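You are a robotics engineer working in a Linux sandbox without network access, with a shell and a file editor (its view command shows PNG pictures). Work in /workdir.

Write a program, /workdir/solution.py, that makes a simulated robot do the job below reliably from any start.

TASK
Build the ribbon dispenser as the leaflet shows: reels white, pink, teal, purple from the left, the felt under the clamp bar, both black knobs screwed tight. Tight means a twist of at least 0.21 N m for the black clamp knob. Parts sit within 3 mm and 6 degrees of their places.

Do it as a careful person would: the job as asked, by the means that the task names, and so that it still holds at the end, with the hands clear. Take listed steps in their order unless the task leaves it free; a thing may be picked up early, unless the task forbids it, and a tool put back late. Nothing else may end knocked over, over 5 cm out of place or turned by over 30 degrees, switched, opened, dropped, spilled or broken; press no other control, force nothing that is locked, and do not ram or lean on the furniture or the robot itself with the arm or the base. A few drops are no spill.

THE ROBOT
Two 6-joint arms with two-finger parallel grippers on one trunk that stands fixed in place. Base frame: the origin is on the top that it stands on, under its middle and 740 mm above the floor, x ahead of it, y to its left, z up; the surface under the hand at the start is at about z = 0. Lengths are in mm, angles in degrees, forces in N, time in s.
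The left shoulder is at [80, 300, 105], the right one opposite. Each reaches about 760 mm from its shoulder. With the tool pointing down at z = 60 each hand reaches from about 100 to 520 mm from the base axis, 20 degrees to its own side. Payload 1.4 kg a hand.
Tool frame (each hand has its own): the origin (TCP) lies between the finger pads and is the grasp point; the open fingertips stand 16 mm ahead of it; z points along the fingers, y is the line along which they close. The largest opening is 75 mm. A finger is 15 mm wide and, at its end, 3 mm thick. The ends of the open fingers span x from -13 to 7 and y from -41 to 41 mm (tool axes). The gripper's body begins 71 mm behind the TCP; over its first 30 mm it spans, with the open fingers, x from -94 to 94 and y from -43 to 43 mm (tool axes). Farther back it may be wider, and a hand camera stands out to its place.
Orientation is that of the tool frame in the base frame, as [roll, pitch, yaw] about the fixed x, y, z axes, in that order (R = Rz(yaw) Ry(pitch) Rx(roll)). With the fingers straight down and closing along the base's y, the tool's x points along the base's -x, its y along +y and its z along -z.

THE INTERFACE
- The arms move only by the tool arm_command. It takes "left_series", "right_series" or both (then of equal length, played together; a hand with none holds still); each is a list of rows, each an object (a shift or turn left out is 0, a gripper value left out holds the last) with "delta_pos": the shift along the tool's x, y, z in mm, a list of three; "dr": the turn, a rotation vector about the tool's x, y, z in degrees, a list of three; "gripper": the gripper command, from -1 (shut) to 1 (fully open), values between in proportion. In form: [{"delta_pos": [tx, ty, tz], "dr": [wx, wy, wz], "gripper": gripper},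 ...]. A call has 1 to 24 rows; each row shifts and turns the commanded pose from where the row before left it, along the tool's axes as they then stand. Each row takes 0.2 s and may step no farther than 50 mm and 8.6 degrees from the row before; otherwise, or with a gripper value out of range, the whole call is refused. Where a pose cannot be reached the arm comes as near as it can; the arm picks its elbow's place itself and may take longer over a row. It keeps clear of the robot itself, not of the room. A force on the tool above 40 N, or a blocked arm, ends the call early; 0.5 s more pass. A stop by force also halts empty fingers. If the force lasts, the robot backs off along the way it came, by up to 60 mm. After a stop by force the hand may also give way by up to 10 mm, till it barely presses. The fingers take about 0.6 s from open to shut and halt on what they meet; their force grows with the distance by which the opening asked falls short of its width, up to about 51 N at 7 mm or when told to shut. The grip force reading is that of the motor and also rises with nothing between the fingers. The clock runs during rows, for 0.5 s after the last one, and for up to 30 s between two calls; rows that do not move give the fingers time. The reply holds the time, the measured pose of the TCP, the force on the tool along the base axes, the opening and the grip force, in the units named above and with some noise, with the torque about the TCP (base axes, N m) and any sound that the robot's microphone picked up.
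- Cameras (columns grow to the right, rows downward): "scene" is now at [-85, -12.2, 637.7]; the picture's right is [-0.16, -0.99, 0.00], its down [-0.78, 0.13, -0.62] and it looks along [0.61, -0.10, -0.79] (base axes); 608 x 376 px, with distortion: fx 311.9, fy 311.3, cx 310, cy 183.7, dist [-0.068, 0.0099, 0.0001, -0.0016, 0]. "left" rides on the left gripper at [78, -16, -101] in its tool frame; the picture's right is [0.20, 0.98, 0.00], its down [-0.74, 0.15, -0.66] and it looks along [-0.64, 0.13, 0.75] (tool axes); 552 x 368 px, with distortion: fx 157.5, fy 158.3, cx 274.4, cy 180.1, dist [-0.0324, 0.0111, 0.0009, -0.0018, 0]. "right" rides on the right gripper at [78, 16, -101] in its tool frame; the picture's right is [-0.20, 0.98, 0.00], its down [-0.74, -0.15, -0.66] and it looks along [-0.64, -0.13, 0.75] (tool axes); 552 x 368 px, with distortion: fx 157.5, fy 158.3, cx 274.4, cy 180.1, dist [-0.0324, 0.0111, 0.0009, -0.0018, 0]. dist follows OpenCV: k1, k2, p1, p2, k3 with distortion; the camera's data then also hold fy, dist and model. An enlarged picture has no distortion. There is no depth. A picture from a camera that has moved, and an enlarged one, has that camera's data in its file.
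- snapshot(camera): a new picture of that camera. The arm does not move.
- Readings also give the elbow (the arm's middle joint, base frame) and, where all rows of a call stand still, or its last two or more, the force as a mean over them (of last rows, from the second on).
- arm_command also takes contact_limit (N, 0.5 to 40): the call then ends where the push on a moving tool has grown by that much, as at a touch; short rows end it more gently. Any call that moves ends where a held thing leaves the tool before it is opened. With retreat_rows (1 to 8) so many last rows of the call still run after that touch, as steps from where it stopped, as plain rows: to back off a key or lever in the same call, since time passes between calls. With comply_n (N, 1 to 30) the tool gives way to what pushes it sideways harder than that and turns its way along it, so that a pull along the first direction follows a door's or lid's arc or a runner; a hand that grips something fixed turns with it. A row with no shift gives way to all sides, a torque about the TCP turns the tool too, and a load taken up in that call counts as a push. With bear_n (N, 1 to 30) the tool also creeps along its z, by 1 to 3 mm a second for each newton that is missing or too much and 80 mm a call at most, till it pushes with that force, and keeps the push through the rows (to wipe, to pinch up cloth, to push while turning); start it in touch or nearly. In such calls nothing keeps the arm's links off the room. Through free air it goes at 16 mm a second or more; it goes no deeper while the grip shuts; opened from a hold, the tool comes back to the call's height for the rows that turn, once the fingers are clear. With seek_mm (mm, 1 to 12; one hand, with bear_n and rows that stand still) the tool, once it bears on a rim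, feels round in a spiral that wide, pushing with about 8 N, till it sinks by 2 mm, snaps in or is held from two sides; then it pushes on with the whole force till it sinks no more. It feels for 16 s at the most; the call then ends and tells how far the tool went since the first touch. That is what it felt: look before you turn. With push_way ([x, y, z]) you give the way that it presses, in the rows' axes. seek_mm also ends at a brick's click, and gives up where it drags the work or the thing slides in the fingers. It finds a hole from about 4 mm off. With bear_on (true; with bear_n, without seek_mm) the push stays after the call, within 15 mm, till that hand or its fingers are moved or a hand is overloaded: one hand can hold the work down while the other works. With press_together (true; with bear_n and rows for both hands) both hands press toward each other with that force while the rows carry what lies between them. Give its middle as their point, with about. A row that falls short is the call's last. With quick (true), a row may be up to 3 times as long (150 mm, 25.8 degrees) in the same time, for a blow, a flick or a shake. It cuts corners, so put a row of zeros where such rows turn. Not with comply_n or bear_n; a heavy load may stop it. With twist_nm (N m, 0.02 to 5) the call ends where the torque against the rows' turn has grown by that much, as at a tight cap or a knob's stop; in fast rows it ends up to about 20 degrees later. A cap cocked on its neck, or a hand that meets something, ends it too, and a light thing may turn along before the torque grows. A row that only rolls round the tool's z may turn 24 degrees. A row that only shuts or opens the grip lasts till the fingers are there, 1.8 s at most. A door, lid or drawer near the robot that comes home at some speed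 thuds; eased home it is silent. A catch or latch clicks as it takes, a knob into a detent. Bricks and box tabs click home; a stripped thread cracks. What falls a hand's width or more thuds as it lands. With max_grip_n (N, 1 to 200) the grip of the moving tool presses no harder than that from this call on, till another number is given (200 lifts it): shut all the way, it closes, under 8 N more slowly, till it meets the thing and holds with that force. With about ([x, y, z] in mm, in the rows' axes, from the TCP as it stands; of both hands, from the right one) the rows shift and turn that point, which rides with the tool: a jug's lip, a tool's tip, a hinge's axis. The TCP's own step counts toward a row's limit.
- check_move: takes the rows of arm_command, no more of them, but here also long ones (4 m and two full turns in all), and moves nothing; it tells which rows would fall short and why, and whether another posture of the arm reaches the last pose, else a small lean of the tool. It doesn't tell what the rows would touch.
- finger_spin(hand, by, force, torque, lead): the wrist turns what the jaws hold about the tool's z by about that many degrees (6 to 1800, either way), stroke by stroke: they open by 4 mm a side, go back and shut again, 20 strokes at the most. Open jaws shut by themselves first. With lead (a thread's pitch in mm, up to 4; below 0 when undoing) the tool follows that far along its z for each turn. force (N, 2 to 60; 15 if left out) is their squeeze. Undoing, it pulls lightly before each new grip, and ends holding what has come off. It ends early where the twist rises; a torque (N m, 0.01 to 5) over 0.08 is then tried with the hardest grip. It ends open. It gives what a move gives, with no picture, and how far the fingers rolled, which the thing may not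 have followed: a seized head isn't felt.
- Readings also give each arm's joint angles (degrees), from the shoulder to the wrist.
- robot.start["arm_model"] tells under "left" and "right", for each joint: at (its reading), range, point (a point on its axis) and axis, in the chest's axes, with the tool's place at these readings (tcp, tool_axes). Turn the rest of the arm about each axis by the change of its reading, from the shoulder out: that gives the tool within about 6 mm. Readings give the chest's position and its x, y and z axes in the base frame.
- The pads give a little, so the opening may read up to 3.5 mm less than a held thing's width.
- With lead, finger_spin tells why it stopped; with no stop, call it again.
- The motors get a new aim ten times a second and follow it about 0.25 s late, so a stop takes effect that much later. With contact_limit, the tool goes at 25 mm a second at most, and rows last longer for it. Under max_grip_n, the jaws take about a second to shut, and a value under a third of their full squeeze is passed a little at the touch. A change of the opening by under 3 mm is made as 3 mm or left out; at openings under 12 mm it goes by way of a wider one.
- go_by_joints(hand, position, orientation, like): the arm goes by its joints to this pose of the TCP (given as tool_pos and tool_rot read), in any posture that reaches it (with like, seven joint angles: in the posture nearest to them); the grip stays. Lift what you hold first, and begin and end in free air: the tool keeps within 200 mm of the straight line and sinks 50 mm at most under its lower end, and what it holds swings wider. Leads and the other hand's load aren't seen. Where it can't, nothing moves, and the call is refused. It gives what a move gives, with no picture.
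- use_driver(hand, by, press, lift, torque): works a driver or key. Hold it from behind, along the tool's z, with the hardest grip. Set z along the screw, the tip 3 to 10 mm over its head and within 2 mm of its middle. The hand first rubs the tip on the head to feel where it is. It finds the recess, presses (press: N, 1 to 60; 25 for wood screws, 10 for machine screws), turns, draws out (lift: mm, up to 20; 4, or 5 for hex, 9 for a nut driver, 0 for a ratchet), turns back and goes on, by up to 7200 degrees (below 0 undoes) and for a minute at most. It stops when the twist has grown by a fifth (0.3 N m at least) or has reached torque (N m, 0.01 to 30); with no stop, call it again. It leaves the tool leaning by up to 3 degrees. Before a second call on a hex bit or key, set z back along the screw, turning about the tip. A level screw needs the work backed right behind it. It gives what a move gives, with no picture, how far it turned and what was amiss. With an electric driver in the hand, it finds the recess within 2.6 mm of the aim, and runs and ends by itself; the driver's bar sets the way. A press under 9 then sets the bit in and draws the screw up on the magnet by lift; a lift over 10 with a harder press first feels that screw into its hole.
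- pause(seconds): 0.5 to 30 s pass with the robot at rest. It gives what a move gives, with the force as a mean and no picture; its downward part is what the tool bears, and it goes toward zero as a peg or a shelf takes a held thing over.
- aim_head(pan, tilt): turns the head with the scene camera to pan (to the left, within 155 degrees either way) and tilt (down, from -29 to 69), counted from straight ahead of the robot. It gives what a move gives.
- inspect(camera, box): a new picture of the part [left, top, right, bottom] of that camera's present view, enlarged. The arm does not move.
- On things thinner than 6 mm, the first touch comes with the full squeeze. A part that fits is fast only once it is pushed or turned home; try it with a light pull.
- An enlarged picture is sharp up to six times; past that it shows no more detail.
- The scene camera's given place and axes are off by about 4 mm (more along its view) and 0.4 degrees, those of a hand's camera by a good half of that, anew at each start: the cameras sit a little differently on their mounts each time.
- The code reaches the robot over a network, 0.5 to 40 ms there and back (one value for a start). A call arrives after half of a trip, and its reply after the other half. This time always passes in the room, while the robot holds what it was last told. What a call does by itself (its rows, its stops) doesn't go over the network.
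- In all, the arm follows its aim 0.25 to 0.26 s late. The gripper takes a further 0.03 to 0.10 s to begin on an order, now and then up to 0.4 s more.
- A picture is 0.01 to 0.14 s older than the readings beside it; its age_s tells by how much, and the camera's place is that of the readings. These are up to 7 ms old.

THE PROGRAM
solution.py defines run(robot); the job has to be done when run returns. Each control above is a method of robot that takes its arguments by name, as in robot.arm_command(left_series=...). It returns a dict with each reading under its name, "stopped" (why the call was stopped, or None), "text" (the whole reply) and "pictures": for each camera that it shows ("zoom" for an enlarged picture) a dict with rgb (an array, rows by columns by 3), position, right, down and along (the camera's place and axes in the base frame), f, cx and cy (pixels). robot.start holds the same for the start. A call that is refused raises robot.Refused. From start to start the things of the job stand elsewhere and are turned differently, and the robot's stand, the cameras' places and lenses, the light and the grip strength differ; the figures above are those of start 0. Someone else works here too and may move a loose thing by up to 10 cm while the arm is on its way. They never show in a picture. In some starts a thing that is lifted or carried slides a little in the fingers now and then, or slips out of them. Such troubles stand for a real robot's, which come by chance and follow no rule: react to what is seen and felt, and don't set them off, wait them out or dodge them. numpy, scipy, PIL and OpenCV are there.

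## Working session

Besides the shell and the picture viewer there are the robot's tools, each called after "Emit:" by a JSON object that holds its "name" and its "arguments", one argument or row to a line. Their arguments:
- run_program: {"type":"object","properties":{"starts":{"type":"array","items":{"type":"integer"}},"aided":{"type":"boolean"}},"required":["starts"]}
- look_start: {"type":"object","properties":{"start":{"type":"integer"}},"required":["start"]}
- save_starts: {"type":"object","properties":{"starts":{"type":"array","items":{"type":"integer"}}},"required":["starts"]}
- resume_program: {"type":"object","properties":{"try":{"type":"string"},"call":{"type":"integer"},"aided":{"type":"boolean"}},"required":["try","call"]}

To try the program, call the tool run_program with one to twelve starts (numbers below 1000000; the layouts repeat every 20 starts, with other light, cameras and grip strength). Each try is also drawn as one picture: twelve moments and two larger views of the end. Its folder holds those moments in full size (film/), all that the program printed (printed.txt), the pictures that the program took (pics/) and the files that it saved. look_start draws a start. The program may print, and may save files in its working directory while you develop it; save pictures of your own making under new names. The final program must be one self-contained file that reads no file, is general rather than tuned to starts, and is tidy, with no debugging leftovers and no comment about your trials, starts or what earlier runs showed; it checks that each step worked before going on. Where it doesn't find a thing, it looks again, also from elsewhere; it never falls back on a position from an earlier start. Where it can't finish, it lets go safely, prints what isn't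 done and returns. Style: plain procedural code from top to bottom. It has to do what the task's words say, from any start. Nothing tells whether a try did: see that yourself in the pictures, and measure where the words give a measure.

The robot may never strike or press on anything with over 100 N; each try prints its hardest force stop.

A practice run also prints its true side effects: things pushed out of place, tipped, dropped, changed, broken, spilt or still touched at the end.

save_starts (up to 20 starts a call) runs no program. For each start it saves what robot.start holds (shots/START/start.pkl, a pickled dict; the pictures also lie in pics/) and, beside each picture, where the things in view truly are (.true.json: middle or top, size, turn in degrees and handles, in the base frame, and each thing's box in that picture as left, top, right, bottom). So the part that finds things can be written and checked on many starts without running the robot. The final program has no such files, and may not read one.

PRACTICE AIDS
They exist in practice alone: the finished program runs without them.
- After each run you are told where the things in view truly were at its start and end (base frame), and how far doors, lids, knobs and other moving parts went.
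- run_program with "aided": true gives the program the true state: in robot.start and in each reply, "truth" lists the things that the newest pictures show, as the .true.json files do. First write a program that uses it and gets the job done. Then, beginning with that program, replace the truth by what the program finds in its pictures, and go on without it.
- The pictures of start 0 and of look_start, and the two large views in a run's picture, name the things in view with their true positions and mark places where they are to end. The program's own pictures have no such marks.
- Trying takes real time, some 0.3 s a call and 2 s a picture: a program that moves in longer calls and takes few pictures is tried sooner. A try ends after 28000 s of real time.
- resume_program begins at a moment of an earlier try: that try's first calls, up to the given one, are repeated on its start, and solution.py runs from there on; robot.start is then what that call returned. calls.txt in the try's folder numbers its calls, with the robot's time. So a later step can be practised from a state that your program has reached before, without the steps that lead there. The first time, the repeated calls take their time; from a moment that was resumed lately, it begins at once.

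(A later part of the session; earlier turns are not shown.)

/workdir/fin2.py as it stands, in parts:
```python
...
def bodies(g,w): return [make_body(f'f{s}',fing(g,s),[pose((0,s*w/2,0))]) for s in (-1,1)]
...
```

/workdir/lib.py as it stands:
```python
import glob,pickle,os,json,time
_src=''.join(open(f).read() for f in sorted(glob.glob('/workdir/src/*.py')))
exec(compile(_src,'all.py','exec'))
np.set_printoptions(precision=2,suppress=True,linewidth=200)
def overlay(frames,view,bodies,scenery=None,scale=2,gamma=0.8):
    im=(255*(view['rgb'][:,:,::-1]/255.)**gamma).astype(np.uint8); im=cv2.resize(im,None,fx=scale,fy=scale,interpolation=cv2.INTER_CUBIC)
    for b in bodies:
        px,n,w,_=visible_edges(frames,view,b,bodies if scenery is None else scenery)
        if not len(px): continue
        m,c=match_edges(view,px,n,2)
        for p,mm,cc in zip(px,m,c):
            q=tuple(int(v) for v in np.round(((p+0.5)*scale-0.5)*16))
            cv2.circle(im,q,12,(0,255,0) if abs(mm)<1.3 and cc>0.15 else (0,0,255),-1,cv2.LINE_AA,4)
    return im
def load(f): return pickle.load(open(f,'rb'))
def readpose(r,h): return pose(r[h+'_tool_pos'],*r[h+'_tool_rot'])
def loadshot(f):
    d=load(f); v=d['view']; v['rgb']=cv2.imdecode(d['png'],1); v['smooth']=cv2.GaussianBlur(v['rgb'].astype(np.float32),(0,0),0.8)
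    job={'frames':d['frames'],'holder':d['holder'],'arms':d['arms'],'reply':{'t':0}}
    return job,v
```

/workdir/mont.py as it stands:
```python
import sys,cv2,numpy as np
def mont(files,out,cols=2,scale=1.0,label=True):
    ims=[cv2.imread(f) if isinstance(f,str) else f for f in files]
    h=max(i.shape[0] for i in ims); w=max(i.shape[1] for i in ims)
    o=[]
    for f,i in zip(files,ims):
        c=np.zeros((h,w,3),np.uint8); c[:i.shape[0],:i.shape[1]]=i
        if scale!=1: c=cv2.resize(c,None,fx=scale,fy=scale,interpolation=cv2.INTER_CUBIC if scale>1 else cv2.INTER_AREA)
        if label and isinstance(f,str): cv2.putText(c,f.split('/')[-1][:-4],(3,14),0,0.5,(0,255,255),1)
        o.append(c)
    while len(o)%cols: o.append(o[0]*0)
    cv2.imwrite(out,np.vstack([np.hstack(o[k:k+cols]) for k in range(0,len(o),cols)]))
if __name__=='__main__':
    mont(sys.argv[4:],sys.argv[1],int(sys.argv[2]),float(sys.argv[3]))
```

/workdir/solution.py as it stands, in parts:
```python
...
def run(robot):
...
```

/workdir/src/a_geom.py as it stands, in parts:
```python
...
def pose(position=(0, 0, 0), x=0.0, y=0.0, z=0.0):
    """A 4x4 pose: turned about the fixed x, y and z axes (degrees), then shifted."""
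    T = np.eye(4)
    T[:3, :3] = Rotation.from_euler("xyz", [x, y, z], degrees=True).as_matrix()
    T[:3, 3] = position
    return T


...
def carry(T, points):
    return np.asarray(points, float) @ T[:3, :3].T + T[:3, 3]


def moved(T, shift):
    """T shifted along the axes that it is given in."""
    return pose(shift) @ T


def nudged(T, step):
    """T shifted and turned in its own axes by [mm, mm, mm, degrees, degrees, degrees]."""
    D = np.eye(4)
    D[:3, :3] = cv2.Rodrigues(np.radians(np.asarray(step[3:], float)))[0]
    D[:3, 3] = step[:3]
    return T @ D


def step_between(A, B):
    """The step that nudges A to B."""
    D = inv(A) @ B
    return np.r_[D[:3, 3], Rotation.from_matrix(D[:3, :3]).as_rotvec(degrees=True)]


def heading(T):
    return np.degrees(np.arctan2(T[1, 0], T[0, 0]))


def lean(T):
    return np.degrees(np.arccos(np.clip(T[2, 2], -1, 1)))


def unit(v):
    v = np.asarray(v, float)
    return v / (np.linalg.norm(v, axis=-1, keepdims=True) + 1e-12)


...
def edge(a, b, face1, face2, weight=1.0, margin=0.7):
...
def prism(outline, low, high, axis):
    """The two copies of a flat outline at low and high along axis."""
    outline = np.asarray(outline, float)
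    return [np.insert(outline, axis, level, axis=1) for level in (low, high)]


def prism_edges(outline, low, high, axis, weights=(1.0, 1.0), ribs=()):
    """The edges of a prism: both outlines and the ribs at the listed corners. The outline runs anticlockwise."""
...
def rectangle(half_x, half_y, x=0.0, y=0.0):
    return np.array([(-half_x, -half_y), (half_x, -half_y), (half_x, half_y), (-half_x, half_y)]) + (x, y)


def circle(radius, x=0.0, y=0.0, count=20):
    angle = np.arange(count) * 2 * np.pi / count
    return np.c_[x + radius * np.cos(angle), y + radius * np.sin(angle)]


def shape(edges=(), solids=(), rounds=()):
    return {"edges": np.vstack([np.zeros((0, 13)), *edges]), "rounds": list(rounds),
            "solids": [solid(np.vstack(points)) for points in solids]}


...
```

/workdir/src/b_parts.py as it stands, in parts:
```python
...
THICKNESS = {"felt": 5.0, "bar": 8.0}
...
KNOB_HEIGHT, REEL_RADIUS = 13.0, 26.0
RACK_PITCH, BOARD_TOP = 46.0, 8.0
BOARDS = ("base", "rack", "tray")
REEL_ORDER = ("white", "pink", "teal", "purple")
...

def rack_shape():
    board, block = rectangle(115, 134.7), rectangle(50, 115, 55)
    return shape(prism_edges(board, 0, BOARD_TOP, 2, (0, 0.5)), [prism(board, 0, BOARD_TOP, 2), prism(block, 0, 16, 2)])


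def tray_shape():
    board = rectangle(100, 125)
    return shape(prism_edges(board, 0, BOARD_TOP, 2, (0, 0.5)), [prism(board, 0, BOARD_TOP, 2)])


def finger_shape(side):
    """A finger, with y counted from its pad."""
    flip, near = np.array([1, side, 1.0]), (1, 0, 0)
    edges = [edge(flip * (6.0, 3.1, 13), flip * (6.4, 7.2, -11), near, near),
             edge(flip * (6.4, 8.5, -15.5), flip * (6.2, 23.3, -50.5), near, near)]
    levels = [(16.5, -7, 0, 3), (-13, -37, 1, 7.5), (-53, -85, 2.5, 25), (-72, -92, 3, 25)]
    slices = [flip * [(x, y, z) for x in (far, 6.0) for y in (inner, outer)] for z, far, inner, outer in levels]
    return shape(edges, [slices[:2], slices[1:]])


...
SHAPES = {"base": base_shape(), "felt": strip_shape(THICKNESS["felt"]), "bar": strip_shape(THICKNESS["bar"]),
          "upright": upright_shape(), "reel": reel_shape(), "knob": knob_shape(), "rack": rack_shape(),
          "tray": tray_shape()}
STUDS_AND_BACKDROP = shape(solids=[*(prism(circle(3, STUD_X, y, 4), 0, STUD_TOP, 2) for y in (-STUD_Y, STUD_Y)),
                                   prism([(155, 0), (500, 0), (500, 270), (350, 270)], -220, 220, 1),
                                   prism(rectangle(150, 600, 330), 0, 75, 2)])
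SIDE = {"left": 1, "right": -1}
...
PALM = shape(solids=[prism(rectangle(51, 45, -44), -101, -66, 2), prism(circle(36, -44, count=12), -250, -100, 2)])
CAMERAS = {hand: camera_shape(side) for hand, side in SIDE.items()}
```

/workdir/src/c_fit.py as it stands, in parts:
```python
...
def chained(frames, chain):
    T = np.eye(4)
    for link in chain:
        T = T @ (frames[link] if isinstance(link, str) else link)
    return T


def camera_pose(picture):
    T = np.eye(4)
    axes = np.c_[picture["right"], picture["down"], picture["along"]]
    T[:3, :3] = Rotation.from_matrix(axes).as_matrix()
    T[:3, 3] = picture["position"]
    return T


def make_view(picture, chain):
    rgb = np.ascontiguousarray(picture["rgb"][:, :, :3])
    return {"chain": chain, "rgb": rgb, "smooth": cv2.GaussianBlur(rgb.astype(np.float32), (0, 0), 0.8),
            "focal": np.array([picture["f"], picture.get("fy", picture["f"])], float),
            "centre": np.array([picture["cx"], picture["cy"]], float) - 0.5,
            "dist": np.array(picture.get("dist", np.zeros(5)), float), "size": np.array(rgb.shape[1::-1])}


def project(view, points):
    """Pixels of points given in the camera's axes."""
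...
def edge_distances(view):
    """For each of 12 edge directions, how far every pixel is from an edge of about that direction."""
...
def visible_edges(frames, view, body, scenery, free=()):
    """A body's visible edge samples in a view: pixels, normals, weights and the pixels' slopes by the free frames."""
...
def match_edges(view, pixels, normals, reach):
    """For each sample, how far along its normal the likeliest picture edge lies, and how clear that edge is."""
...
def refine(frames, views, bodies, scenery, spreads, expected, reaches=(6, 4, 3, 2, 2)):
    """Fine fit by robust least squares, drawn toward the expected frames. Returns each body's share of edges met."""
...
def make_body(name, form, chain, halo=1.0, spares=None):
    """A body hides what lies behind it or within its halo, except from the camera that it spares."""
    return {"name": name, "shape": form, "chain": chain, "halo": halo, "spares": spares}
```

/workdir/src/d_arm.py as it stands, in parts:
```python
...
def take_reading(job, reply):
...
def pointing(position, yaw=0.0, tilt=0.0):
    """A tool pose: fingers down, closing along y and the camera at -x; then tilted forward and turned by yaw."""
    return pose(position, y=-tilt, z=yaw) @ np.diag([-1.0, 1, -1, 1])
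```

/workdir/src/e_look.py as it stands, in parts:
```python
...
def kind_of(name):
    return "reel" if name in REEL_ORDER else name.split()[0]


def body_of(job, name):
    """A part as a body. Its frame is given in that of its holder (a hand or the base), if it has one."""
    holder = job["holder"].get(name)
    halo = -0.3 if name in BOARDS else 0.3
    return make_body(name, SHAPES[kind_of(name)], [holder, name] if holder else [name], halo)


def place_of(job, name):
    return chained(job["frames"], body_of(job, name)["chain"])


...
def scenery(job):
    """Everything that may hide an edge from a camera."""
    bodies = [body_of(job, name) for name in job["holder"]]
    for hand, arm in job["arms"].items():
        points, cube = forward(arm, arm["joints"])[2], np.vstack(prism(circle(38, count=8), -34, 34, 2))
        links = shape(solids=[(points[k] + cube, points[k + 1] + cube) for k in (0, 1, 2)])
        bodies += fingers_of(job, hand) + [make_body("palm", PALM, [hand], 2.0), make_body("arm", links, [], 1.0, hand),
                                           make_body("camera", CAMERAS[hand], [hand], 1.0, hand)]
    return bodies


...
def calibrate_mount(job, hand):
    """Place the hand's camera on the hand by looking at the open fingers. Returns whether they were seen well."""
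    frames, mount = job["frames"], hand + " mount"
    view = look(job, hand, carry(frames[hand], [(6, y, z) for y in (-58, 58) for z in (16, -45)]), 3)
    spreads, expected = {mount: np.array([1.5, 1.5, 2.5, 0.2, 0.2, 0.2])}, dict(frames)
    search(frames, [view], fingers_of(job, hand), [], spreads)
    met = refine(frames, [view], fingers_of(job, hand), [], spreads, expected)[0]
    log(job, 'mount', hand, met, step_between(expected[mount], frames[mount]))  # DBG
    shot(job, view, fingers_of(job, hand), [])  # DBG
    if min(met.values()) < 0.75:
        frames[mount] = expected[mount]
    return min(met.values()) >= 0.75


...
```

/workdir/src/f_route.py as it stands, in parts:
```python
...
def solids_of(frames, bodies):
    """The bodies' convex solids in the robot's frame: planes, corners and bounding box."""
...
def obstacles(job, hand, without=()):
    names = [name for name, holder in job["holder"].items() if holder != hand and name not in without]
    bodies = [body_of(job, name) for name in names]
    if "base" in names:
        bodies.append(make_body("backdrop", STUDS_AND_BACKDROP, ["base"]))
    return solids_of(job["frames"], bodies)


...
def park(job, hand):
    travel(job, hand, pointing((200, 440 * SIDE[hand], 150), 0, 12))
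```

```bash
cd /workdir && python3 - <<'E'
from lib import *
ims=[]
for s,n,h in ((2,1,'left'),(2,2,'right')):
    job,v=loadshot(f'runs/021_start{s}/o/00{n}.pkl'); F=job['frames']
    cam=inv(F[h+' mount']); im=cv2.resize((255*(v['rgb'][:,:,::-1]/255.)**0.6).astype(np.uint8),None,fx=2,fy=2,interpolation=cv2.INTER_CUBIC)
    for side in (-1,1):
        for p,c in (((6,3,16.5),(0,0,255)),((6,0,16.5),(0,255,255)),((-7,0,16.5),(255,0,0)),((-37,1,-13),(255,0,255)),((-22,0.5,2),(255,0,255))):
            q=project(v,carry(cam,[np.array(p)*(1,side,1)+(0,side*37.5,0)]))[0]
            cv2.circle(im,tuple(int(x) for x in (q+0.5)*2),2,c,-1)
    ims.append(im[130:620,150:1000])
cv2.imwrite('/tmp/m.png',np.vstack(ims))
E
```

```text
(no output)
```

View /tmp/m.png

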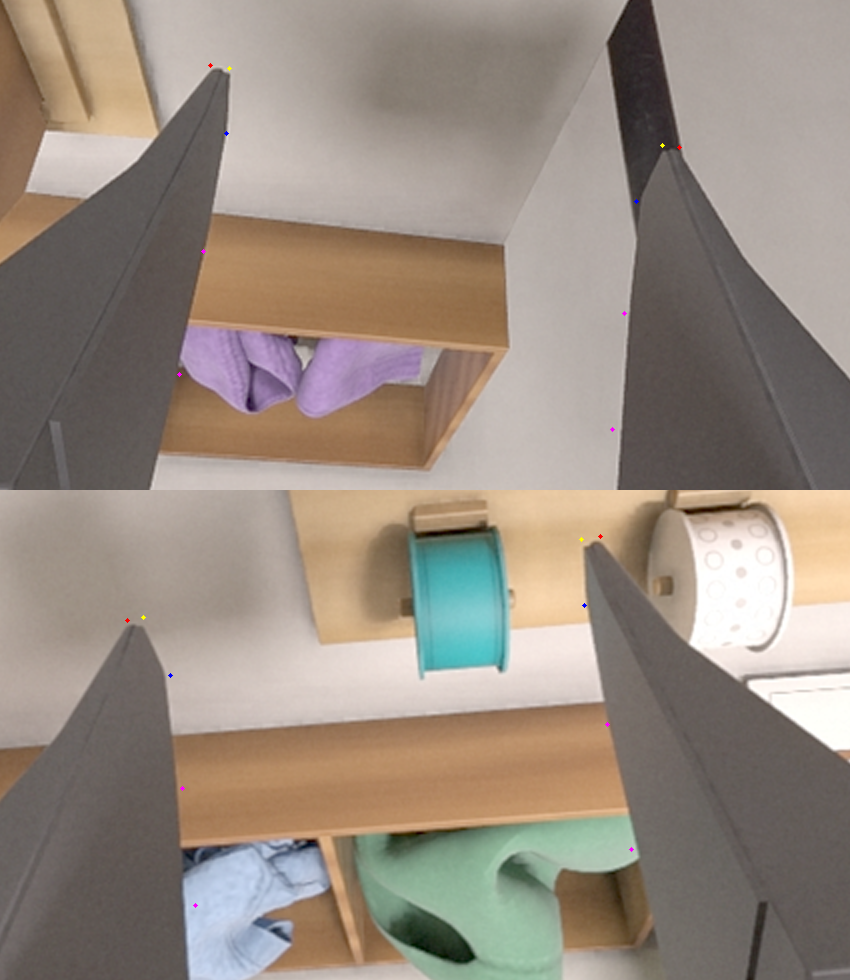

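```bash
cd /workdir && cat > cal6.py <<'E'
from lib import *
from scipy.optimize import least_squares
data=[]
for d in sorted(glob.glob('runs/021_*')):
    s=int(d.split('start')[1])
    for n,h in ((1,'left'),(2,'right')):
        job,v=loadshot(f'{d}/o/00{n}.pkl'); F=job['frames']
        line=[l for l in open(d+'/log.txt') if 'mount '+h in l][0]
        st=np.array(line.split('[')[-1].split(']')[0].split(),float)
        nominal=F[h+' mount']@inv(nudged(np.eye(4),st))
        data.append(dict(v=v,h=h,nom=nominal,st=st,w=job['arms'][h]['opening']))
g0=np.array([6.0,3.1,13, 6.4,7.2,-11, 6.4,8.5,-15.5, 6.2,23.3,-50.5, -14,0.8,11, -37,1.8,-13, 6,0.9,15.6, 6,2.1,15.6])
def pts(g,side,w):
    P=g.reshape(-1,2,3)*(1,side,1)+(0,side*w/2,0); out=[];tan=[]
    for (a,b),n in zip(P,(14,22,20,3)):
        t=np.linspace(0.03,0.97,n)[:,None]; out.append(a+t*(b-a)); tan.append(np.tile(unit(b-a),(n,1)))
    return np.vstack(out),np.vstack(tan)
def proj(d,g,st):
    cam=inv(nudged(d['nom'],st)); P,T=zip(*[pts(g,s,d['w']) for s in (-1,1)]); P,T=np.vstack(P),np.vstack(T)
    px=project(d['v'],carry(cam,P)); run=project(d['v'],carry(cam,P+0.1*T))-px
    return px,unit(run[:,::-1]*(1,-1))
x=np.r_[g0,np.concatenate([d['st'] for d in data])]
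for reach in (8,6,4,3,2,2):
    g=x[:24]; S=x[24:].reshape(-1,6); M=[]
    for d,st in zip(data,S):
        px,n=proj(d,g,st); m,c=match_edges(d['v'],px,n,reach); ok=np.all((px>2)&(px<d['v']['size']-3),axis=1); M.append((px+m[:,None]*n,n,c*ok))
    def res(x):
        g=x[:24]; S=x[24:].reshape(-1,6); r=[(g-g0)/np.tile([1.5,1.5,.3],8)]
        for d,st,(q,n,c) in zip(data,S,M):
            r.append(np.sum((proj(d,g,st)[0]-q)*n,axis=1)*np.sqrt(c)*0.7); r.append(st/[2,2,3,.22,.22,.22])
        return np.concatenate(r)
    x=least_squares(res,x,loss='soft_l1',f_scale=1.0,max_nfev=4).x
print(x[:24].reshape(-1,3)); S=x[24:].reshape(-1,6); print('mean',S.mean(0),'sd',S.std(0)); print(S[:,:3].T)
print([round(float(np.mean(np.abs(np.sum((proj(d,x[:24],st)[0]-q)*n,axis=1))[c>0.15]<1)),2) for d,st,(q,n,c) in zip(data,S,M)])
E
python3 cal6.py
```

```text
[[  5.7    3.45  13.  ]
 [  5.75   7.68 -11.  ]
 [  5.96   9.2  -15.49]
 [  5.8   24.03 -50.49]
 [-10.52   0.24  10.92]
 [-31.94   1.07 -13.43]
 [  4.55   0.44  15.46]
 [  5.84   2.03  15.55]]
mean [ 0.   -0.14 -0.26  0.01  0.02  0.04] sd [1.39 1.9  3.1  0.09 0.06 0.08]
[[ 1.62  1.31  0.27 -1.55 -0.9   3.93 -0.34 -0.47  1.55 -0.18  0.6   0.56 -0.48  1.3  -0.7   0.11 -0.6  -1.14 -1.5  -0.26 -0.2  -1.85 -2.63  1.68]
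 [-1.45  1.26  0.95  0.61  4.97 -1.36 -2.61 -0.6  -0.89 -2.04  3.6   2.39 -1.34  0.36 -2.19  1.66 -1.65 -2.46  0.02 -1.71 -1.56  0.99 -0.4   0.15]
 [ 0.82 -6.85  1.91  2.01  0.05 -0.2  -0.95 -2.11 -1.56 -1.56  1.7  -7.53 -5.04 -2.64 -1.07  3.24  0.13  1.78  2.39  3.04  1.98  3.04  4.56 -3.42]]
[0.97, 0.96, 0.96, 0.96, 0.95, 0.95, 0.96, 0.96, 0.95, 0.97, 0.96, 0.95, 0.97, 0.97, 0.97, 0.93, 0.95, 0.97, 0.96, 0.97, 0.97, 0.97, 0.97, 0.95]
```

```bash
cd /workdir && python3 - <<'E'
import re
p='src/b_parts.py'; s=open(p).read()
a=s.index("    edges = [edge(flip * (6.0, 3.1, 13)"); b=s.index("    return shape(edges, [slices[:2], slices[1:]])")
s=s[:a]+'''    lines = [((5.7, 3.45, 13), (5.75, 7.7, -11)), ((5.95, 9.2, -15.5), (5.8, 24, -50.5)), ((-10.5, 0.25, 10.9), (-32, 1.05, -13.4))]
    edges = [edge(flip * start, flip * end, near, near) for start, end in lines]
    levels = [(16, -7, 0.2, 3), (-13, -37, 1.2, 7.5), (-53, -85, 2.5, 25), (-72, -92, 3, 25)]
    slices = [flip * [(x, y, z) for x in (far, 5.7) for y in (inner, outer)] for z, far, inner, outer in levels]
'''+s[b:]
s=s.replace('''    return shape(prism_edges(board, 0, BOARD_TOP, 2, (0, 0.5)), [prism(board, 0, BOARD_TOP, 2), prism(block, 0, 16, 2)])''',
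'''    edges = prism_edges(board, 0, BOARD_TOP, 2, (0, 0.5)) + prism_edges(block, BOARD_TOP, 16, 2, (0, 0.5))
    return shape(edges, [prism(board, 0, BOARD_TOP, 2), prism(block, 0, 16, 2)])''')
open(p,'w').write(s)
p='src/e_look.py'; s=open(p).read()
s=s.replace("np.array([1.5, 1.5, 2.5, 0.2, 0.2, 0.2])","np.array([2.5, 2.5, 4.5, 0.2, 0.2, 0.2])")
open(p,'w').write(s)
E
cat > src/i_find.py <<'E'
# ---------------------------------------------------------------- finding the things

# A part's colour against the table's: red over green, blue over green and brightness, all as logarithms.
COLOURS = {"base": (0.33, -0.43, -0.41), "rack": (0.14, -0.28, -0.26), "tray": (0.14, -0.28, -0.26),
           "felt": (-0.54, -0.45, -0.74), "bar": (0.02, 0.02, -0.25), "knob": (0.0, 0.05, -1.4),
           "upright": (0.32, -0.45, -0.8), "white": (0.0, 0.0, -0.05), "pink": (0.6, 0.34, -0.6),
           "teal": (-1.1, 0.03, -1.2), "purple": (0.34, 0.73, -0.6)}

# The ways that a part can rest on a level support, each with the angle after which it looks the same again.
RESTS = {"base": [(pose(), 360)], "rack": [(pose(), 360)], "tray": [(pose(), 180)],
         "felt": [(pose(), 180)], "bar": [(pose(), 180)],
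         "knob": [(pose(), 1), (pose((0, 0, 3), y=28), 360), (pose((-6.5, 0, 13.5), y=90), 180)],
         "upright": [(pose((0, 0, -8)), 180), (pose((0, 39, 5.84), x=90), 360)],
         "reel": [(pose((0, 0, REEL_RADIUS)), 180), (pose((0, 0, 20.5), x=77), 360)]}
TABLE_CELLS = [(x, y) for y in (0, 220, -220, 440, -440) for x in (380, 160)]


def from_above(job, views):
    """Views from one place, redrawn as if the camera looked straight down, with a pixel for each mm of the table."""
    camera = chained(job["frames"], views[0]["chain"])
    x, y = np.meshgrid(np.arange(-40, 680), np.arange(760, -760, -1))
    table = carry(inv(camera), np.c_[x.ravel(), y.ravel(), np.zeros(x.size)])
    canvas = np.zeros((*x.shape, 3), np.uint8)
    for view in views:
        pixels = np.where(table[:, 2:] > 20, project(view, table), -9).reshape(*x.shape, 2).astype(np.float32)
        cv2.remap(view["rgb"], pixels, None, cv2.INTER_LINEAR, canvas, cv2.BORDER_TRANSPARENT)
    picture = {"rgb": canvas, "f": camera[2, 3], "cx": camera[0, 3] + 40.5, "cy": 760.5 - camera[1, 3]}
    view = make_view(picture, views[0]["chain"] + [inv(camera) @ pose(camera[:3, 3], x=180)])
    red, green, blue = np.log(view["smooth"] + 8).transpose(2, 0, 1)
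    tints = np.dstack([red - green, blue - green, (red + green + blue) / 3])
    middle = tints[260:-260:4, 100:480:4][canvas[260:-260:4, 100:480:4].any(axis=2)]
    low, high = np.percentile(middle[:, 2], (65, 92))
    view["tints"] = tints - np.median(middle[(middle[:, 2] >= low) & (middle[:, 2] <= high)], axis=0)
    return view


def likeness(view, name):
    """How well each pixel has the part's colour."""
    colour = np.array(COLOURS[name.split()[0]], np.float32)
    spread = np.r_[0.07 + 0.2 * np.abs(colour[:2]).max() * np.ones(2), 0.3 + 0.2 * abs(colour[2])].astype(np.float32)
    return 1 / (1 + np.sum(((view["tints"] - colour) / (2 * spread)) ** 2, axis=2) ** 2)


def pixel_values(image, spots, *layer):
    row, column = (np.clip(spots[..., k] + 0.5, 0, image.shape[-1 - k] - 1).astype(int) for k in (1, 0))
    return image[(*layer, row, column)]


def inner_spots(spots):
    """Places within an outline: each is the middle of three of its samples."""
    trios = np.random.default_rng(0).integers(spots.shape[-2], size=(3, 40))
    return sum(spots[..., pick, :] for pick in trios) / 3


def support(job, name, places):
    """The height of the table or board at these places."""
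    level = np.zeros(len(places))
    boards = [body_of(job, board) for board in BOARDS if board in job["holder"] and name not in BOARDS]
    for planes, _, _, high in solids_of(job["frames"], boards):
        sides = planes[np.abs(planes[:, 2]) < 0.5]
        level = np.where(np.all(places @ sides[:, :2].T + sides[:, 3] < 0, axis=1), np.maximum(level, high[2]), level)
    return level


def guess_poses(job, view, name, alike, centre):
    """Score every way that the part may rest around centre, by its edges and its colour."""
    form, guesses = SHAPES[kind_of(name)], []
    shifts = np.stack(np.meshgrid(*[np.arange(-120.0, 121, 4)] * 2), axis=2).reshape(-1, 2)
    for other in job["holder"]:
        if other != name and (other in BOARDS) == (name in BOARDS) and job["holder"][other] not in SIDE:
            shifts = shifts[np.linalg.norm(centre + shifts - place_of(job, other)[:2, 3], axis=1) > 16]
    shifts = np.c_[shifts, support(job, name, centre + shifts)]
    distances = edge_distances(view)[:, 1:-1, 1:-1]
    for rest, period in RESTS[kind_of(name)]:
        size = np.linalg.norm(carry(rest, form["edges"][:, :3])[:, :2], axis=1).max()
        for yaw in np.arange(0, period, np.clip(400 / size, 3, 20)):
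            T = pose((*centre, 0), z=yaw) @ rest
            body = make_body(name, form, ["shift", T])
            pixels, normals, weights, slopes = visible_edges({**job["frames"], "shift": pose()}, view, body, [], ["shift"])
            if len(pixels) < 10:
                continue
            pick = np.searchsorted(np.cumsum(weights), np.linspace(0.005, 0.995, 64) * weights.sum())
            pixels, slopes = pixels[pick], slopes[pick, :, :3]
            turn = np.round(np.degrees(np.arctan2(normals[pick, 1], normals[pick, 0])) / 15).astype(int) % 12
            spots = inner_spots(pixels)[:5] + np.einsum("nij,mj->mni", inner_spots(slopes.T.transpose(0, 2, 1)).transpose(1, 2, 0)[:5], shifts)
            likely = shifts[pixel_values(alike, spots).mean(axis=1) > 0.3]
            if len(likely):
                spots = pixels + (likely @ slopes.reshape(-1, 3).T).reshape(len(likely), -1, 2)
                edges = np.mean(1 / (1 + (pixel_values(distances, spots, turn) / 3.5) ** 2), axis=1)
                score = edges * np.sqrt(pixel_values(alike, inner_spots(spots)).mean(axis=1))
                guesses.append((score.max(), moved(T, likely[score.argmax()])))
    return guesses


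def locate(job, view, name, cells):
    """The part's best pose in a view from above, and how well it fits there (0 to 1)."""
    alike, form, best = likeness(view, name), SHAPES[kind_of(name)], (0.0, None)
    guesses = sorted((g for cell in cells for g in guess_poses(job, view, name, alike, cell)), key=lambda g: -g[0])
    body, others = make_body(name, form, ["shift", name]), scenery(job)
    chosen = []
    for score, T in guesses:
        if len(chosen) < 6 and all(np.linalg.norm(gap(T, other) * (1, 1, 1, 0.5, 0.5, 0.5)) > 9 for other in chosen):
            chosen.append(T)
            frames = {**job["frames"], "shift": pose(T[:3, 3]), name: moved(T, -T[:3, 3])}
            swing = 6 if 15 < lean(T) < 80 else 0.3
            spreads = {"shift": np.array([4, 4, 0.5, swing, swing, 5.0])}
            met = refine(frames, [view], [body], others, spreads, dict(frames))[0][name]
            pixels, _, weights, _ = visible_edges(frames, view, body, others)
            seen = weights.sum() / max(1, visible_edges(frames, view, body, [])[2].sum())
            if len(pixels) > 10:
                merit = met * np.sqrt(pixel_values(alike, inner_spots(pixels)).mean()) * min(1, 0.5 + seen)
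                log(job, '   guess', name, round(score, 2), round(met, 2), round(seen, 2), round(merit, 2), step_between(pose(), frames["shift"] @ frames[name]))  # DBG
                best = max(best, (merit, frames["shift"] @ frames[name]), key=lambda b: b[0])
    return best


def survey(job):
    """A sharp view of the whole table from the head, joined from enlarged pictures."""
    width, height = job["whole"]["scene"]["size"]
    boxes = [[int(x * width), int(y * height), int((x + 0.36) * width), int((y + 0.36) * height)]
             for y in (0.29, 0.64) for x in (0.0, 0.32, 0.64)]
    pictures = [job["robot"].inspect(camera="scene", box=box)["pictures"]["zoom"] for box in boxes]
    return from_above(job, [make_view(picture, ["scene"]) for picture in pictures])


def face_table(job):
    """Turn the head to the middle of the table."""
    take_reading(job, job["robot"].aim_head(pan=0, tilt=52))
    picture = job["robot"].snapshot(camera="scene")["pictures"]["scene"]
    job["frames"]["scene"], job["whole"]["scene"] = camera_pose(picture), make_view(picture, ["scene"])


E
cat > tf.py <<'E'
from lib import *
import sys,lib
VERB=len(sys.argv)>2
lib.log=lambda job,*a: print(*a) if VERB else None
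NAMES=['base','rack','tray','felt','bar']+[f'upright {k}' for k in range(5)]+list(REEL_ORDER)+['knob 0','knob 1']
for s in sys.argv[1].split(','):
    job,v=loadshot(f'runs/021_start{s}/o/003.pkl'); F=job['frames']
    A=from_above(job,[v]); T=json.load(open(f'shots/{s}/pics/000_scene.true.json'))['things']
    out=[]; t0=time.time()
    for n in NAMES:
        m,P=locate(job,A,n,TABLE_CELLS)
        if P is None: out.append(f'{n}:NONE'); continue
        if m>0.45: F[n]=P; job['holder'][n]=None
        key={'rack':'board of up','tray':'board of reels','upright':'wooden up','pink':'pink ribbon','purple':'purple ribbon','bar':'clamp bar'}.get(n.split()[0],n.split()[0])
        c=P[:3,3]; d=[np.hypot(*(np.array(t['centre'][:2])-c[:2])) for t in T if key in t['name']]
        out.append(f"{n[:2]}:{m:.2f}/{min(d) if d else -1:.0f}"+(f"/L{lean(P):.0f}" if lean(P)>3 else ''))
    print(s,round(time.time()-t0),' '.join(out))
    cv2.imwrite(f'/tmp/f{s}.png',np.rot90(overlay(F,A,[body_of(job,n) for n in job['holder']],scenery(job),scale=1))[60:640,200:1400])
E
python3 tf.py 5,2
```

```text
5 49 ba:0.97/-1 ra:0.48/1 tr:0.77/3 fe:0.78/1 ba:0.89/1 up:0.87/6 up:0.85/6 up:0.86/5 up:0.85/6 up:0.85/6 wh:0.76/3 pi:0.88/3 te:0.88/3 pu:0.87/3 kn:0.96/3/L26 kn:0.92/2
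2 51 ba:0.99/-1 ra:0.49/4 tr:0.79/4 fe:0.80/4 ba:0.88/4 up:0.88/11 up:0.87/11 up:0.87/11 up:0.87/11 up:0.80/10 wh:0.80/3 pi:0.85/-1 te:0.85/4 pu:0.94/4 kn:0.99/4 kn:0.93/4
```

```bash
cd /workdir && python3 mont.py /tmp/m.png 1 1 /tmp/f5.png /tmp/f2.png
```

```text
(no output)
```

View /tmp/m.png

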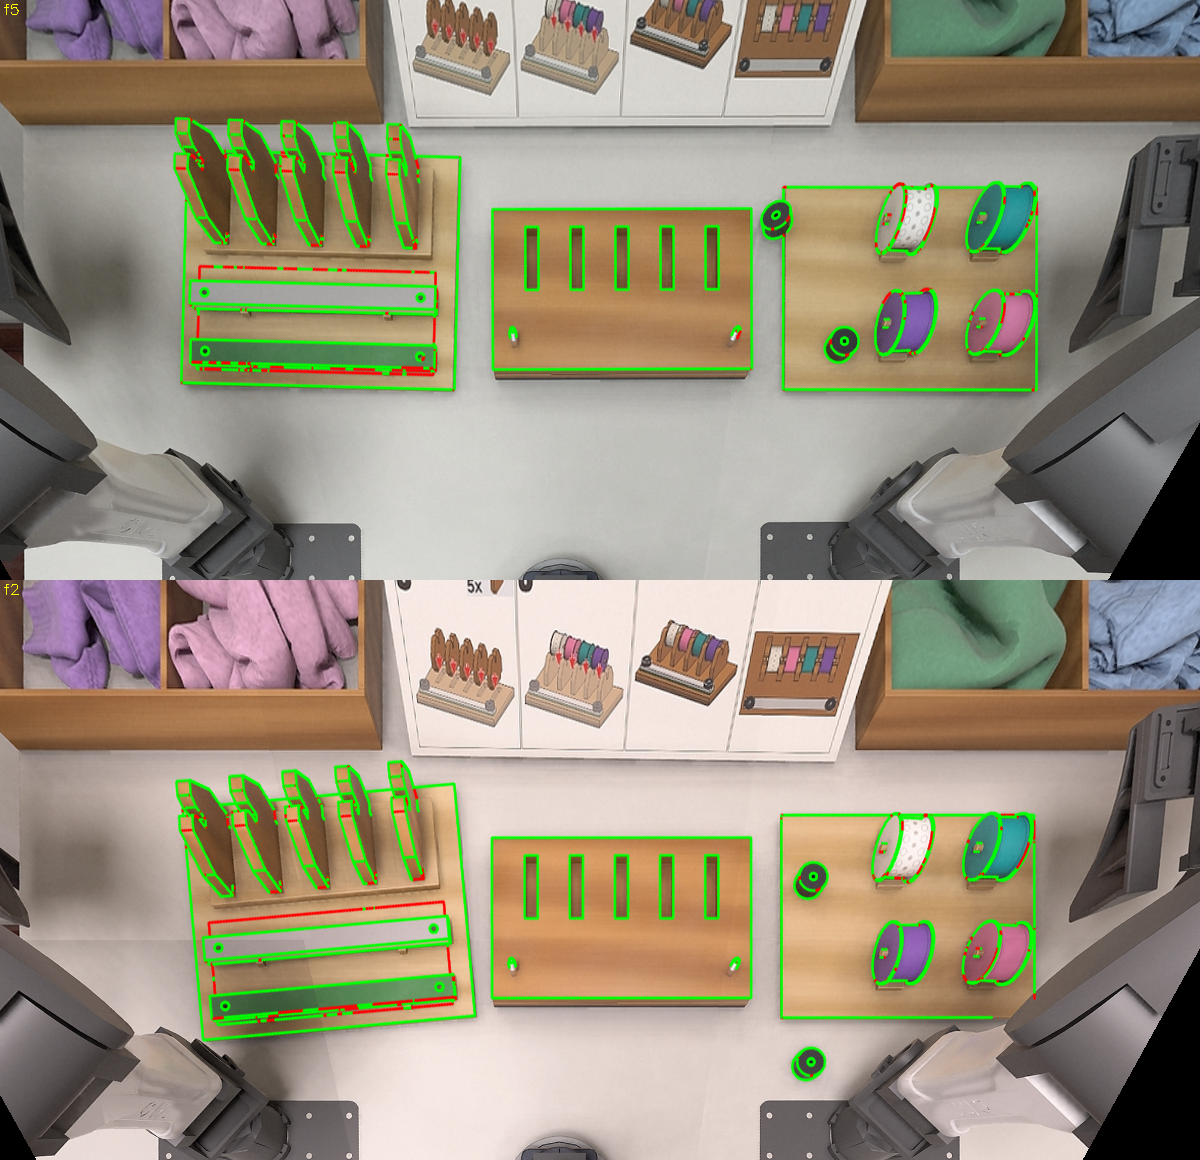

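```bash
cd /workdir && python3 - <<'E'
p='src/b_parts.py'; s=open(p).read()
a=s.index("def rack_shape"); b=s.index("def tray_shape")
s=s[:a]+'''def rack_shape():
    """The board on which the strips lie, on battens, and the uprights stand, in a slotted block."""
    board, block = rectangle(115, 134.7), rectangle(45, 110, 55)
    edges = prism_edges(board, 0, BOARD_TOP, 2, (0, 0.5)) + prism_edges(block, BOARD_TOP, 16, 2, (0, 0.25))
    return shape(edges, [prism(board, 0, BOARD_TOP, 2), prism(block, 0, 16, 2)])


'''+s[b:]
open(p,'w').write(s)
p='src/i_find.py'; s=open(p).read()
s=s.replace('''            spots = inner_spots(pixels)[:5] + np.einsum("nij,mj->mni", inner_spots(slopes.T.transpose(0, 2, 1)).transpose(1, 2, 0)[:5], shifts)
            likely = shifts[pixel_values(alike, spots).mean(axis=1) > 0.3]
''','''            spots = inner_spots(pixels)[:6] + (shifts @ slopes.mean(axis=0).T)[:, None]
            likely = shifts[pixel_values(alike, spots).mean(axis=1) > 0.35]
''')
s=s.replace('''        level = np.where(np.all(places @ sides[:, :2].T + sides[:, 3] < 0, axis=1), np.maximum(level, high[2]), level)
    return level''','''        level = np.where(np.all(places @ sides[:, :2].T + sides[:, 3] < 0, axis=1), np.maximum(level, high[2]), level)
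    return np.where(level > 4, np.maximum(level, BATTEN_TOP), level) if name in THICKNESS else level''')
open(p,'w').write(s)
p='src/b_parts.py'; s=open(p).read()
s=s.replace("RACK_PITCH, BOARD_TOP = 46.0, 8.0","BOARD_TOP, BATTEN_TOP = 8.0, 16.0")
open(p,'w').write(s)
E
cat > tf.py <<'E'
from lib import *
import sys,lib
VERB=len(sys.argv)>2
lib.log=lambda job,*a: print(*a) if VERB else None
NAMES=['base','rack','tray','felt','bar']+[f'upright {k}' for k in range(5)]+list(REEL_ORDER)+['knob 0','knob 1','knob 2','upright 5']
for s in sys.argv[1].split(','):
    job,v=loadshot(f'runs/021_start{s}/o/003.pkl'); F=job['frames']
    A=from_above(job,[v]); T=json.load(open(f'shots/{s}/pics/000_scene.true.json'))['things']
    out=[]; t0=time.time()
    for n in NAMES:
        near={'base':(300,-50),'rack':(300,200),'tray':(300,-350)}.get(n) or tuple(F['tray' if kind_of(n) in('reel','knob') else 'rack'][:2,3])
        m,P=locate(job,A,n,[near])
        if m<0.7: m,P=locate(job,A,n,TABLE_CELLS); out.append('*')
        if P is None: out.append(f'{n}:NONE'); continue
        if m>0.5 and n not in('knob 2','upright 5'): F[n]=P; job['holder'][n]=None
        key={'rack':'board of up','tray':'board of reels','upright':'wooden up','pink':'pink ribbon','purple':'purple ribbon','bar':'clamp bar'}.get(n.split()[0],n.split()[0])
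        c=P[:3,3]; d=[np.hypot(*(np.array(t['centre'][:2])-c[:2])) for t in T if key in t['name']]
        out.append(f"{n[:2]}{m*100:.0f}/{min(d) if d else -1:.0f}"+(f"L{lean(P):.0f}" if lean(P)>3 else '')+(f"Y{heading(P):.0f}" if n=='rack' else ''))
    print(s,round(time.time()-t0),' '.join(out),flush=True)
    cv2.imwrite(f'/tmp/f{s}.png',np.rot90(overlay(F,A,[body_of(job,n) for n in job['holder']],scenery(job),scale=1))[60:640,200:1400])
E
export OMP_NUM_THREADS=1 OPENBLAS_NUM_THREADS=1; python3 tf.py 2,3,5,6,8,9 & python3 tf.py 10,12,13,15,16,18; wait
```

```text
2 21 ba99/-1 * ra60/4Y-175 tr80/5 fe80/4 ba88/4 up87/11 up87/11 up87/11 up80/11 up87/11 wh79/3 pi88/-1 te86/4 pu90/4 kn93/4 * kn99/4 * kn91/87L90 * up56/10
10 32 ba96/-1 * ra60/3Y175 * tr58/577 fe81/3 ba91/3 up89/7 up88/7 up87/7 up82/8 up83/7 * wh75/6 * pi62/87 * te81/5 * pu36/9 * kn94/14L90 * kn92/6 * kn79/5L90 * up59/16
3 26 ba95/-1 * ra67/-1Y4 tr75/-1 fe77/8 ba87/9 up89/7 up89/8 up87/8 up91/9 up89/7 wh81/11 * pi59/81 * te55/12 * pu27/-1 kn92/10 kn94/10 * kn71/810L90 * up56/20
5 24 ba97/-1 * ra52/3Y179 tr77/3 fe78/1 ba89/1 up85/6 up88/6 up84/5 up84/7 up85/6 wh80/3 pi87/3 te88/3 pu86/3 kn92/2 * kn96/3L26 * kn88/156L90 * up62/8
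6 23 ba96/-1 * ra54/7Y175 tr73/12 fe77/7 ba91/7 up86/15 up84/15 up84/14 up87/15 up86/15 wh70/11 pi82/11 te88/12 pu94/10 kn93/14L27 kn91/10 * kn88/120L90 * up57/7Traceback (most recent call last):
  File "/workdir/tf.py", line 11, in <module>
    near={'base':(300,-50),'rack':(300,200),'tray':(300,-350)}.get(n) or tuple(F['tray' if kind_of(n) in('reel','knob') else 'rack'][:2,3])
                                                                               ~^^^^^^^^^^^^^^^^^^^^^^^^^^^^^^^^^^^^^^^^^^^^^^^^^^^^
KeyError: 'rack'
Traceback (most recent call last):
  File "/workdir/tf.py", line 11, in <module>
    near={'base':(300,-50),'rack':(300,200),'tray':(300,-350)}.get(n) or tuple(F['tray' if kind_of(n) in('reel','knob') else 'rack'][:2,3])
                                                                               ~^^^^^^^^^^^^^^^^^^^^^^^^^^^^^^^^^^^^^^^^^^^^^^^^^^^^
KeyError: 'rack'
```

```bash
cd /workdir && python3 - <<'E'
p='src/b_parts.py'; s=open(p).read()
s=s.replace('''    edges = prism_edges(board, 0, BOARD_TOP, 2, (0, 0.5)) + prism_edges(block, BOARD_TOP, 16, 2, (0, 0.25))
    return shape(edges, [prism''','''    return shape(prism_edges(board, 0, BOARD_TOP, 2, (0, 0.5)), [prism''')
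open(p,'w').write(s)
E
cat > tc.py <<'E'
from lib import *
import lib,collections
lib.log=lambda *a:None
C=collections.defaultdict(list)
for d in sorted(glob.glob('runs/021_*')):
    s=d.split('start')[1]
    job,v=loadshot(d+'/o/003.pkl'); F=job['frames']; A=from_above(job,[v]); cam=chained(F,A['chain'])
    T=json.load(open(f'shots/{s}/pics/000_scene.true.json'))['things']
    for t in T:
        n=t['name']; c=np.array(t['centre'])
        k=[k for k in ('upright','white','pink rib','teal','purple rib','felt','clamp bar','knob') if k in n and 'board' not in n]
        if not k or c[1]<-470: continue
        px=project(A,carry(inv(cam),[c]))[0].astype(int); r={'felt':5,'clamp bar':5,'knob':6,'upright':8}.get(k[0],15)
        C[k[0]].append(np.median(A['tints'][px[1]-r:px[1]+r,px[0]-r:px[0]+r].reshape(-1,3),axis=0))
        if k[0]=='clamp bar':
            for nm,off in (('rack',(-28,0,-12)),('base',(-10,-290,4))):
                px=project(A,carry(inv(cam),[c+off]))[0].astype(int); C[nm].append(np.median(A['tints'][px[1]-40:px[1]+40,px[0]-4:px[0]+4].reshape(-1,3),axis=0))
    if s=='10': cv2.imwrite('/tmp/m.png',np.rot90(A['rgb'][:,:,::-1])[330:720,300:1300])
for k,v in C.items(): print(k,np.median(v,0),np.percentile(v,10,axis=0),np.percentile(v,90,axis=0))
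E
python3 tc.py
```

```text
upright [ 0.35 -0.47 -1.07] [ 0.3  -0.51 -1.21] [ 0.37 -0.41 -0.4 ]
white [ 0.01 -0.    0.08] [-0.   -0.06 -0.17] [0.05 0.01 0.16]
purple rib [ 0.33  0.7  -0.58] [ 0.31  0.5  -0.72] [ 0.34  0.71 -0.47]
felt [-0.56 -0.46 -0.81] [-0.57 -0.47 -0.91] [-0.54 -0.45 -0.75]
clamp bar [ 0.01  0.02 -0.14] [ 0.01  0.01 -0.17] [ 0.02  0.03 -0.11]
rack [ 0.14 -0.28 -0.24] [ 0.13 -0.29 -0.37] [ 0.14 -0.26 -0.17]
base [ 0.32 -0.44 -0.42] [ 0.31 -0.46 -0.49] [ 0.34 -0.39 -0.37]
knob [-0.    0.05 -1.31] [-0.02 -0.02 -1.4 ] [ 0.05  0.08 -1.2 ]
pink rib [ 0.55  0.25 -0.45] [ 0.54  0.21 -0.59] [ 0.57  0.3  -0.25]
teal [-1.06  0.04 -0.86] [-1.18  0.   -0.91] [-0.79  0.06 -0.77]
```

View /tmp/m.png

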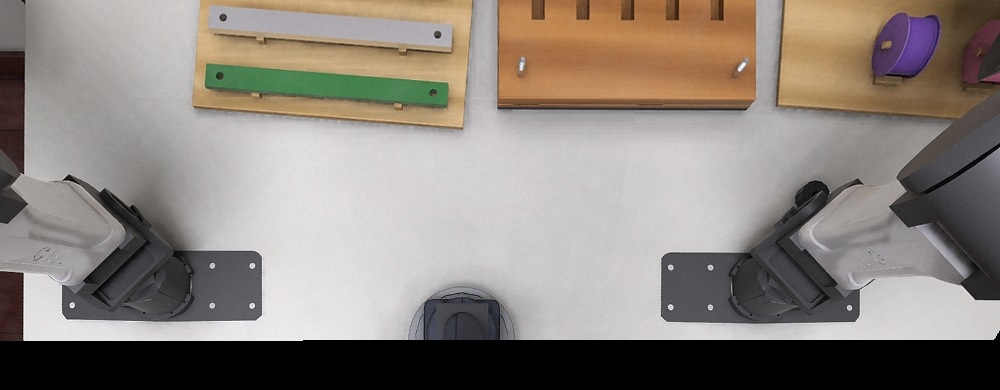

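```bash
cd /workdir && python3 - <<'E'
p='src/b_parts.py'; s=open(p).read()
s=s.replace('''CAMERAS = {hand''','''FEET = shape(solids=[prism(circle(60, count=8), 0, 60, 2),
                     *(prism(rectangle(37, 101, 60, y), 0, 5, 2) for y in (-300, 300)),
                     *(prism(circle(38, 60, y, 12), 0, 30, 2) + prism(circle(62, 60, y, 12), 75, 140, 2) for y in (-300, 300))])
CAMERAS = {hand''')
open(p,'w').write(s)
p='src/e_look.py'; s=open(p).read()
s=s.replace('''    bodies = [body_of(job, name) for name in job["holder"]]
    for hand, arm''','''    bodies = [body_of(job, name) for name in job["holder"]] + [make_body("feet", FEET, [])]
    for hand, arm''')
open(p,'w').write(s)
p='src/f_route.py'; s=open(p).read()
s=s.replace('''    if "base" in names:
        bodies.append(make_body("backdrop", STUDS_AND_BACKDROP, ["base"]))''','''    if "base" in names:
        bodies += [make_body("backdrop", STUDS_AND_BACKDROP, ["base"]), make_body("feet", FEET, [])]''')
s=s.replace("pointing((200, 440 * SIDE[hand], 150), 0, 12)","pointing((135, 490 * SIDE[hand], 150), 35 * SIDE[hand], 8)")
open(p,'w').write(s)
p='src/i_find.py'; s=open(p).read()
a=s.index('COLOURS ='); b=s.index('# The ways that')
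s=s[:a]+'''COLOURS = {"base": (0.32, -0.44, -0.42), "rack": (0.14, -0.28, -0.25), "tray": (0.14, -0.28, -0.25),
           "felt": (-0.56, -0.46, -0.8), "bar": (0.01, 0.02, -0.2), "knob": (0.0, 0.05, -1.35),
           "upright": (0.34, -0.46, -0.8), "white": (0.01, 0.0, -0.05), "pink": (0.57, 0.27, -0.55),
           "teal": (-1.05, 0.04, -1.0), "purple": (0.33, 0.7, -0.65)}

'''+s[b:]
s=s.replace('"rack": [(pose(), 360)]','"rack": [(pose(z=-90), 180)]')
a=s.index('def likeness'); b=s.index('def pixel_values')
s=s[:a]+'''def likeness(view, name):
    """How well each pixel has the part's colour: the hue counts most, the brightness least."""
    colour = np.array(COLOURS[name.split()[0]], np.float32)
    depth, (u, v) = np.linalg.norm(colour[:2]), unit(colour[:2])
    axes = np.array([(u, v, 0), (-v, u, 0), (0, 0, 1)]).T / (0.1 + 0.35 * depth, 0.1 + 0.12 * depth, 0.45 - 0.25 * colour[2])
    return 1 / (1 + np.sum(((view["tints"] - colour) @ axes.astype(np.float32)) ** 2, axis=2) ** 2)


'''+s[b:]
s=s.replace('''            shifts = shifts[np.linalg.norm(centre + shifts - place_of(job, other)[:2, 3], axis=1) > 16]''','''            apart = np.linalg.norm(centre + shifts - place_of(job, other)[:2, 3], axis=1)
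            shifts = shifts[apart > (150 if name in BOARDS else 20)]''')
s=s.replace("min(1, 0.5 + seen)","min(1, 0.35 + seen)")
open(p,'w').write(s)
E
export OMP_NUM_THREADS=1 OPENBLAS_NUM_THREADS=1; python3 tf.py 2,3,5,6,8,9 & python3 tf.py 10,12,13,15,16,18; wait
```

```text
Traceback (most recent call last):
  File "/workdir/tf.py", line 11, in <module>
    near={'base':(300,-50),'rack':(300,200),'tray':(300,-350)}.get(n) or tuple(F['tray' if kind_of(n) in('reel','knob') else 'rack'][:2,3])
                                                                               ~^^^^^^^^^^^^^^^^^^^^^^^^^^^^^^^^^^^^^^^^^^^^^^^^^^^^
KeyError: 'tray'
Traceback (most recent call last):
  File "/workdir/tf.py", line 11, in <module>
    near={'base':(300,-50),'rack':(300,200),'tray':(300,-350)}.get(n) or tuple(F['tray' if kind_of(n) in('reel','knob') else 'rack'][:2,3])
                                                                               ~^^^^^^^^^^^^^^^^^^^^^^^^^^^^^^^^^^^^^^^^^^^^^^^^^^^^
KeyError: 'tray'
```

```bash
cd /workdir && python3 tf.py 2 v 2>&1 | grep -E 'rack|tray' | head -24 | cut -c1-120
```

```text
   guess rack 0.6 0.86 0.96 0.56 [282.75 228.84   0.    -0.     0.03   5.11]
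   guess rack 0.43 0.49 1.0 0.36 [318.32 251.91  -0.03  -0.02  -0.01 -84.82]
   guess rack 0.4 0.5 1.0 0.39 [308.2  210.82  -0.01  -0.    -0.01 -89.65]
   guess rack 0.38 0.44 0.79 0.31 [328.22 126.11  -0.01  -0.02  -0.     0.29]
   guess rack 0.37 0.33 0.94 0.21 [272.64 219.93   0.01   0.     0.    11.27]
   guess rack 0.35 0.36 0.91 0.25 [304.5  152.81   0.02  -0.01  -0.02  87.91]
   guess rack 0.6 0.86 0.96 0.56 [282.75 228.84   0.    -0.     0.03   5.11]
   guess rack 0.47 0.7 0.76 0.63 [ 243.85 -352.61    0.01   -0.01    0.01  -89.91]
   guess rack 0.46 0.66 0.84 0.54 [ 263.51 -332.88    0.01    0.      0.01    0.11]
   guess rack 0.43 0.49 1.0 0.36 [318.32 251.91  -0.03  -0.02  -0.01 -84.82]
   guess rack 0.4 0.5 1.0 0.39 [308.2  210.82  -0.01  -0.    -0.01 -89.65]
   guess rack 0.39 0.67 0.91 0.53 [ 307.44 -352.49    0.01    0.01    0.    -89.86]
   guess tray 0.33 0.36 0.81 0.24 [ 337.41 -234.77    0.03   -0.01   -0.01    3.07]
   guess tray 0.25 0.59 0.7 0.42 [ 342.42 -239.36   -0.01    0.01    0.03  179.91]
   guess tray 0.23 0.24 0.87 0.19 [ 330.92 -233.49    0.02   -0.01    0.04  172.95]
   guess tray 0.19 0.27 0.83 0.18 [ 351.29 -240.94   -0.01    0.      0.01   72.63]
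   guess tray 0.19 0.24 0.76 0.17 [ 363.42 -265.09    0.01    0.01    0.02  160.45]
   guess tray 0.18 0.23 0.88 0.16 [ 337.49 -229.45    0.02   -0.01   -0.01  108.76]
   guess tray 0.46 0.58 0.82 0.42 [196.96 231.79   0.02   0.03  -0.02   3.73]
   guess tray 0.45 0.57 0.96 0.4 [267.09 237.15  -0.    -0.     0.     5.19]
   guess tray 0.42 0.56 0.9 0.37 [343.63 144.94   0.     0.     0.     0.72]
   guess tray 0.4 0.43 0.89 0.32 [311.68 130.92  -0.01  -0.01   0.01  85.1 ]
   guess tray 0.4 0.27 0.98 0.19 [284.4  238.99  -0.01  -0.    -0.    12.13]
   guess tray 0.4 0.58 0.91 0.44 [269.83 262.54  -0.04   0.01   0.02  95.1 ]
```

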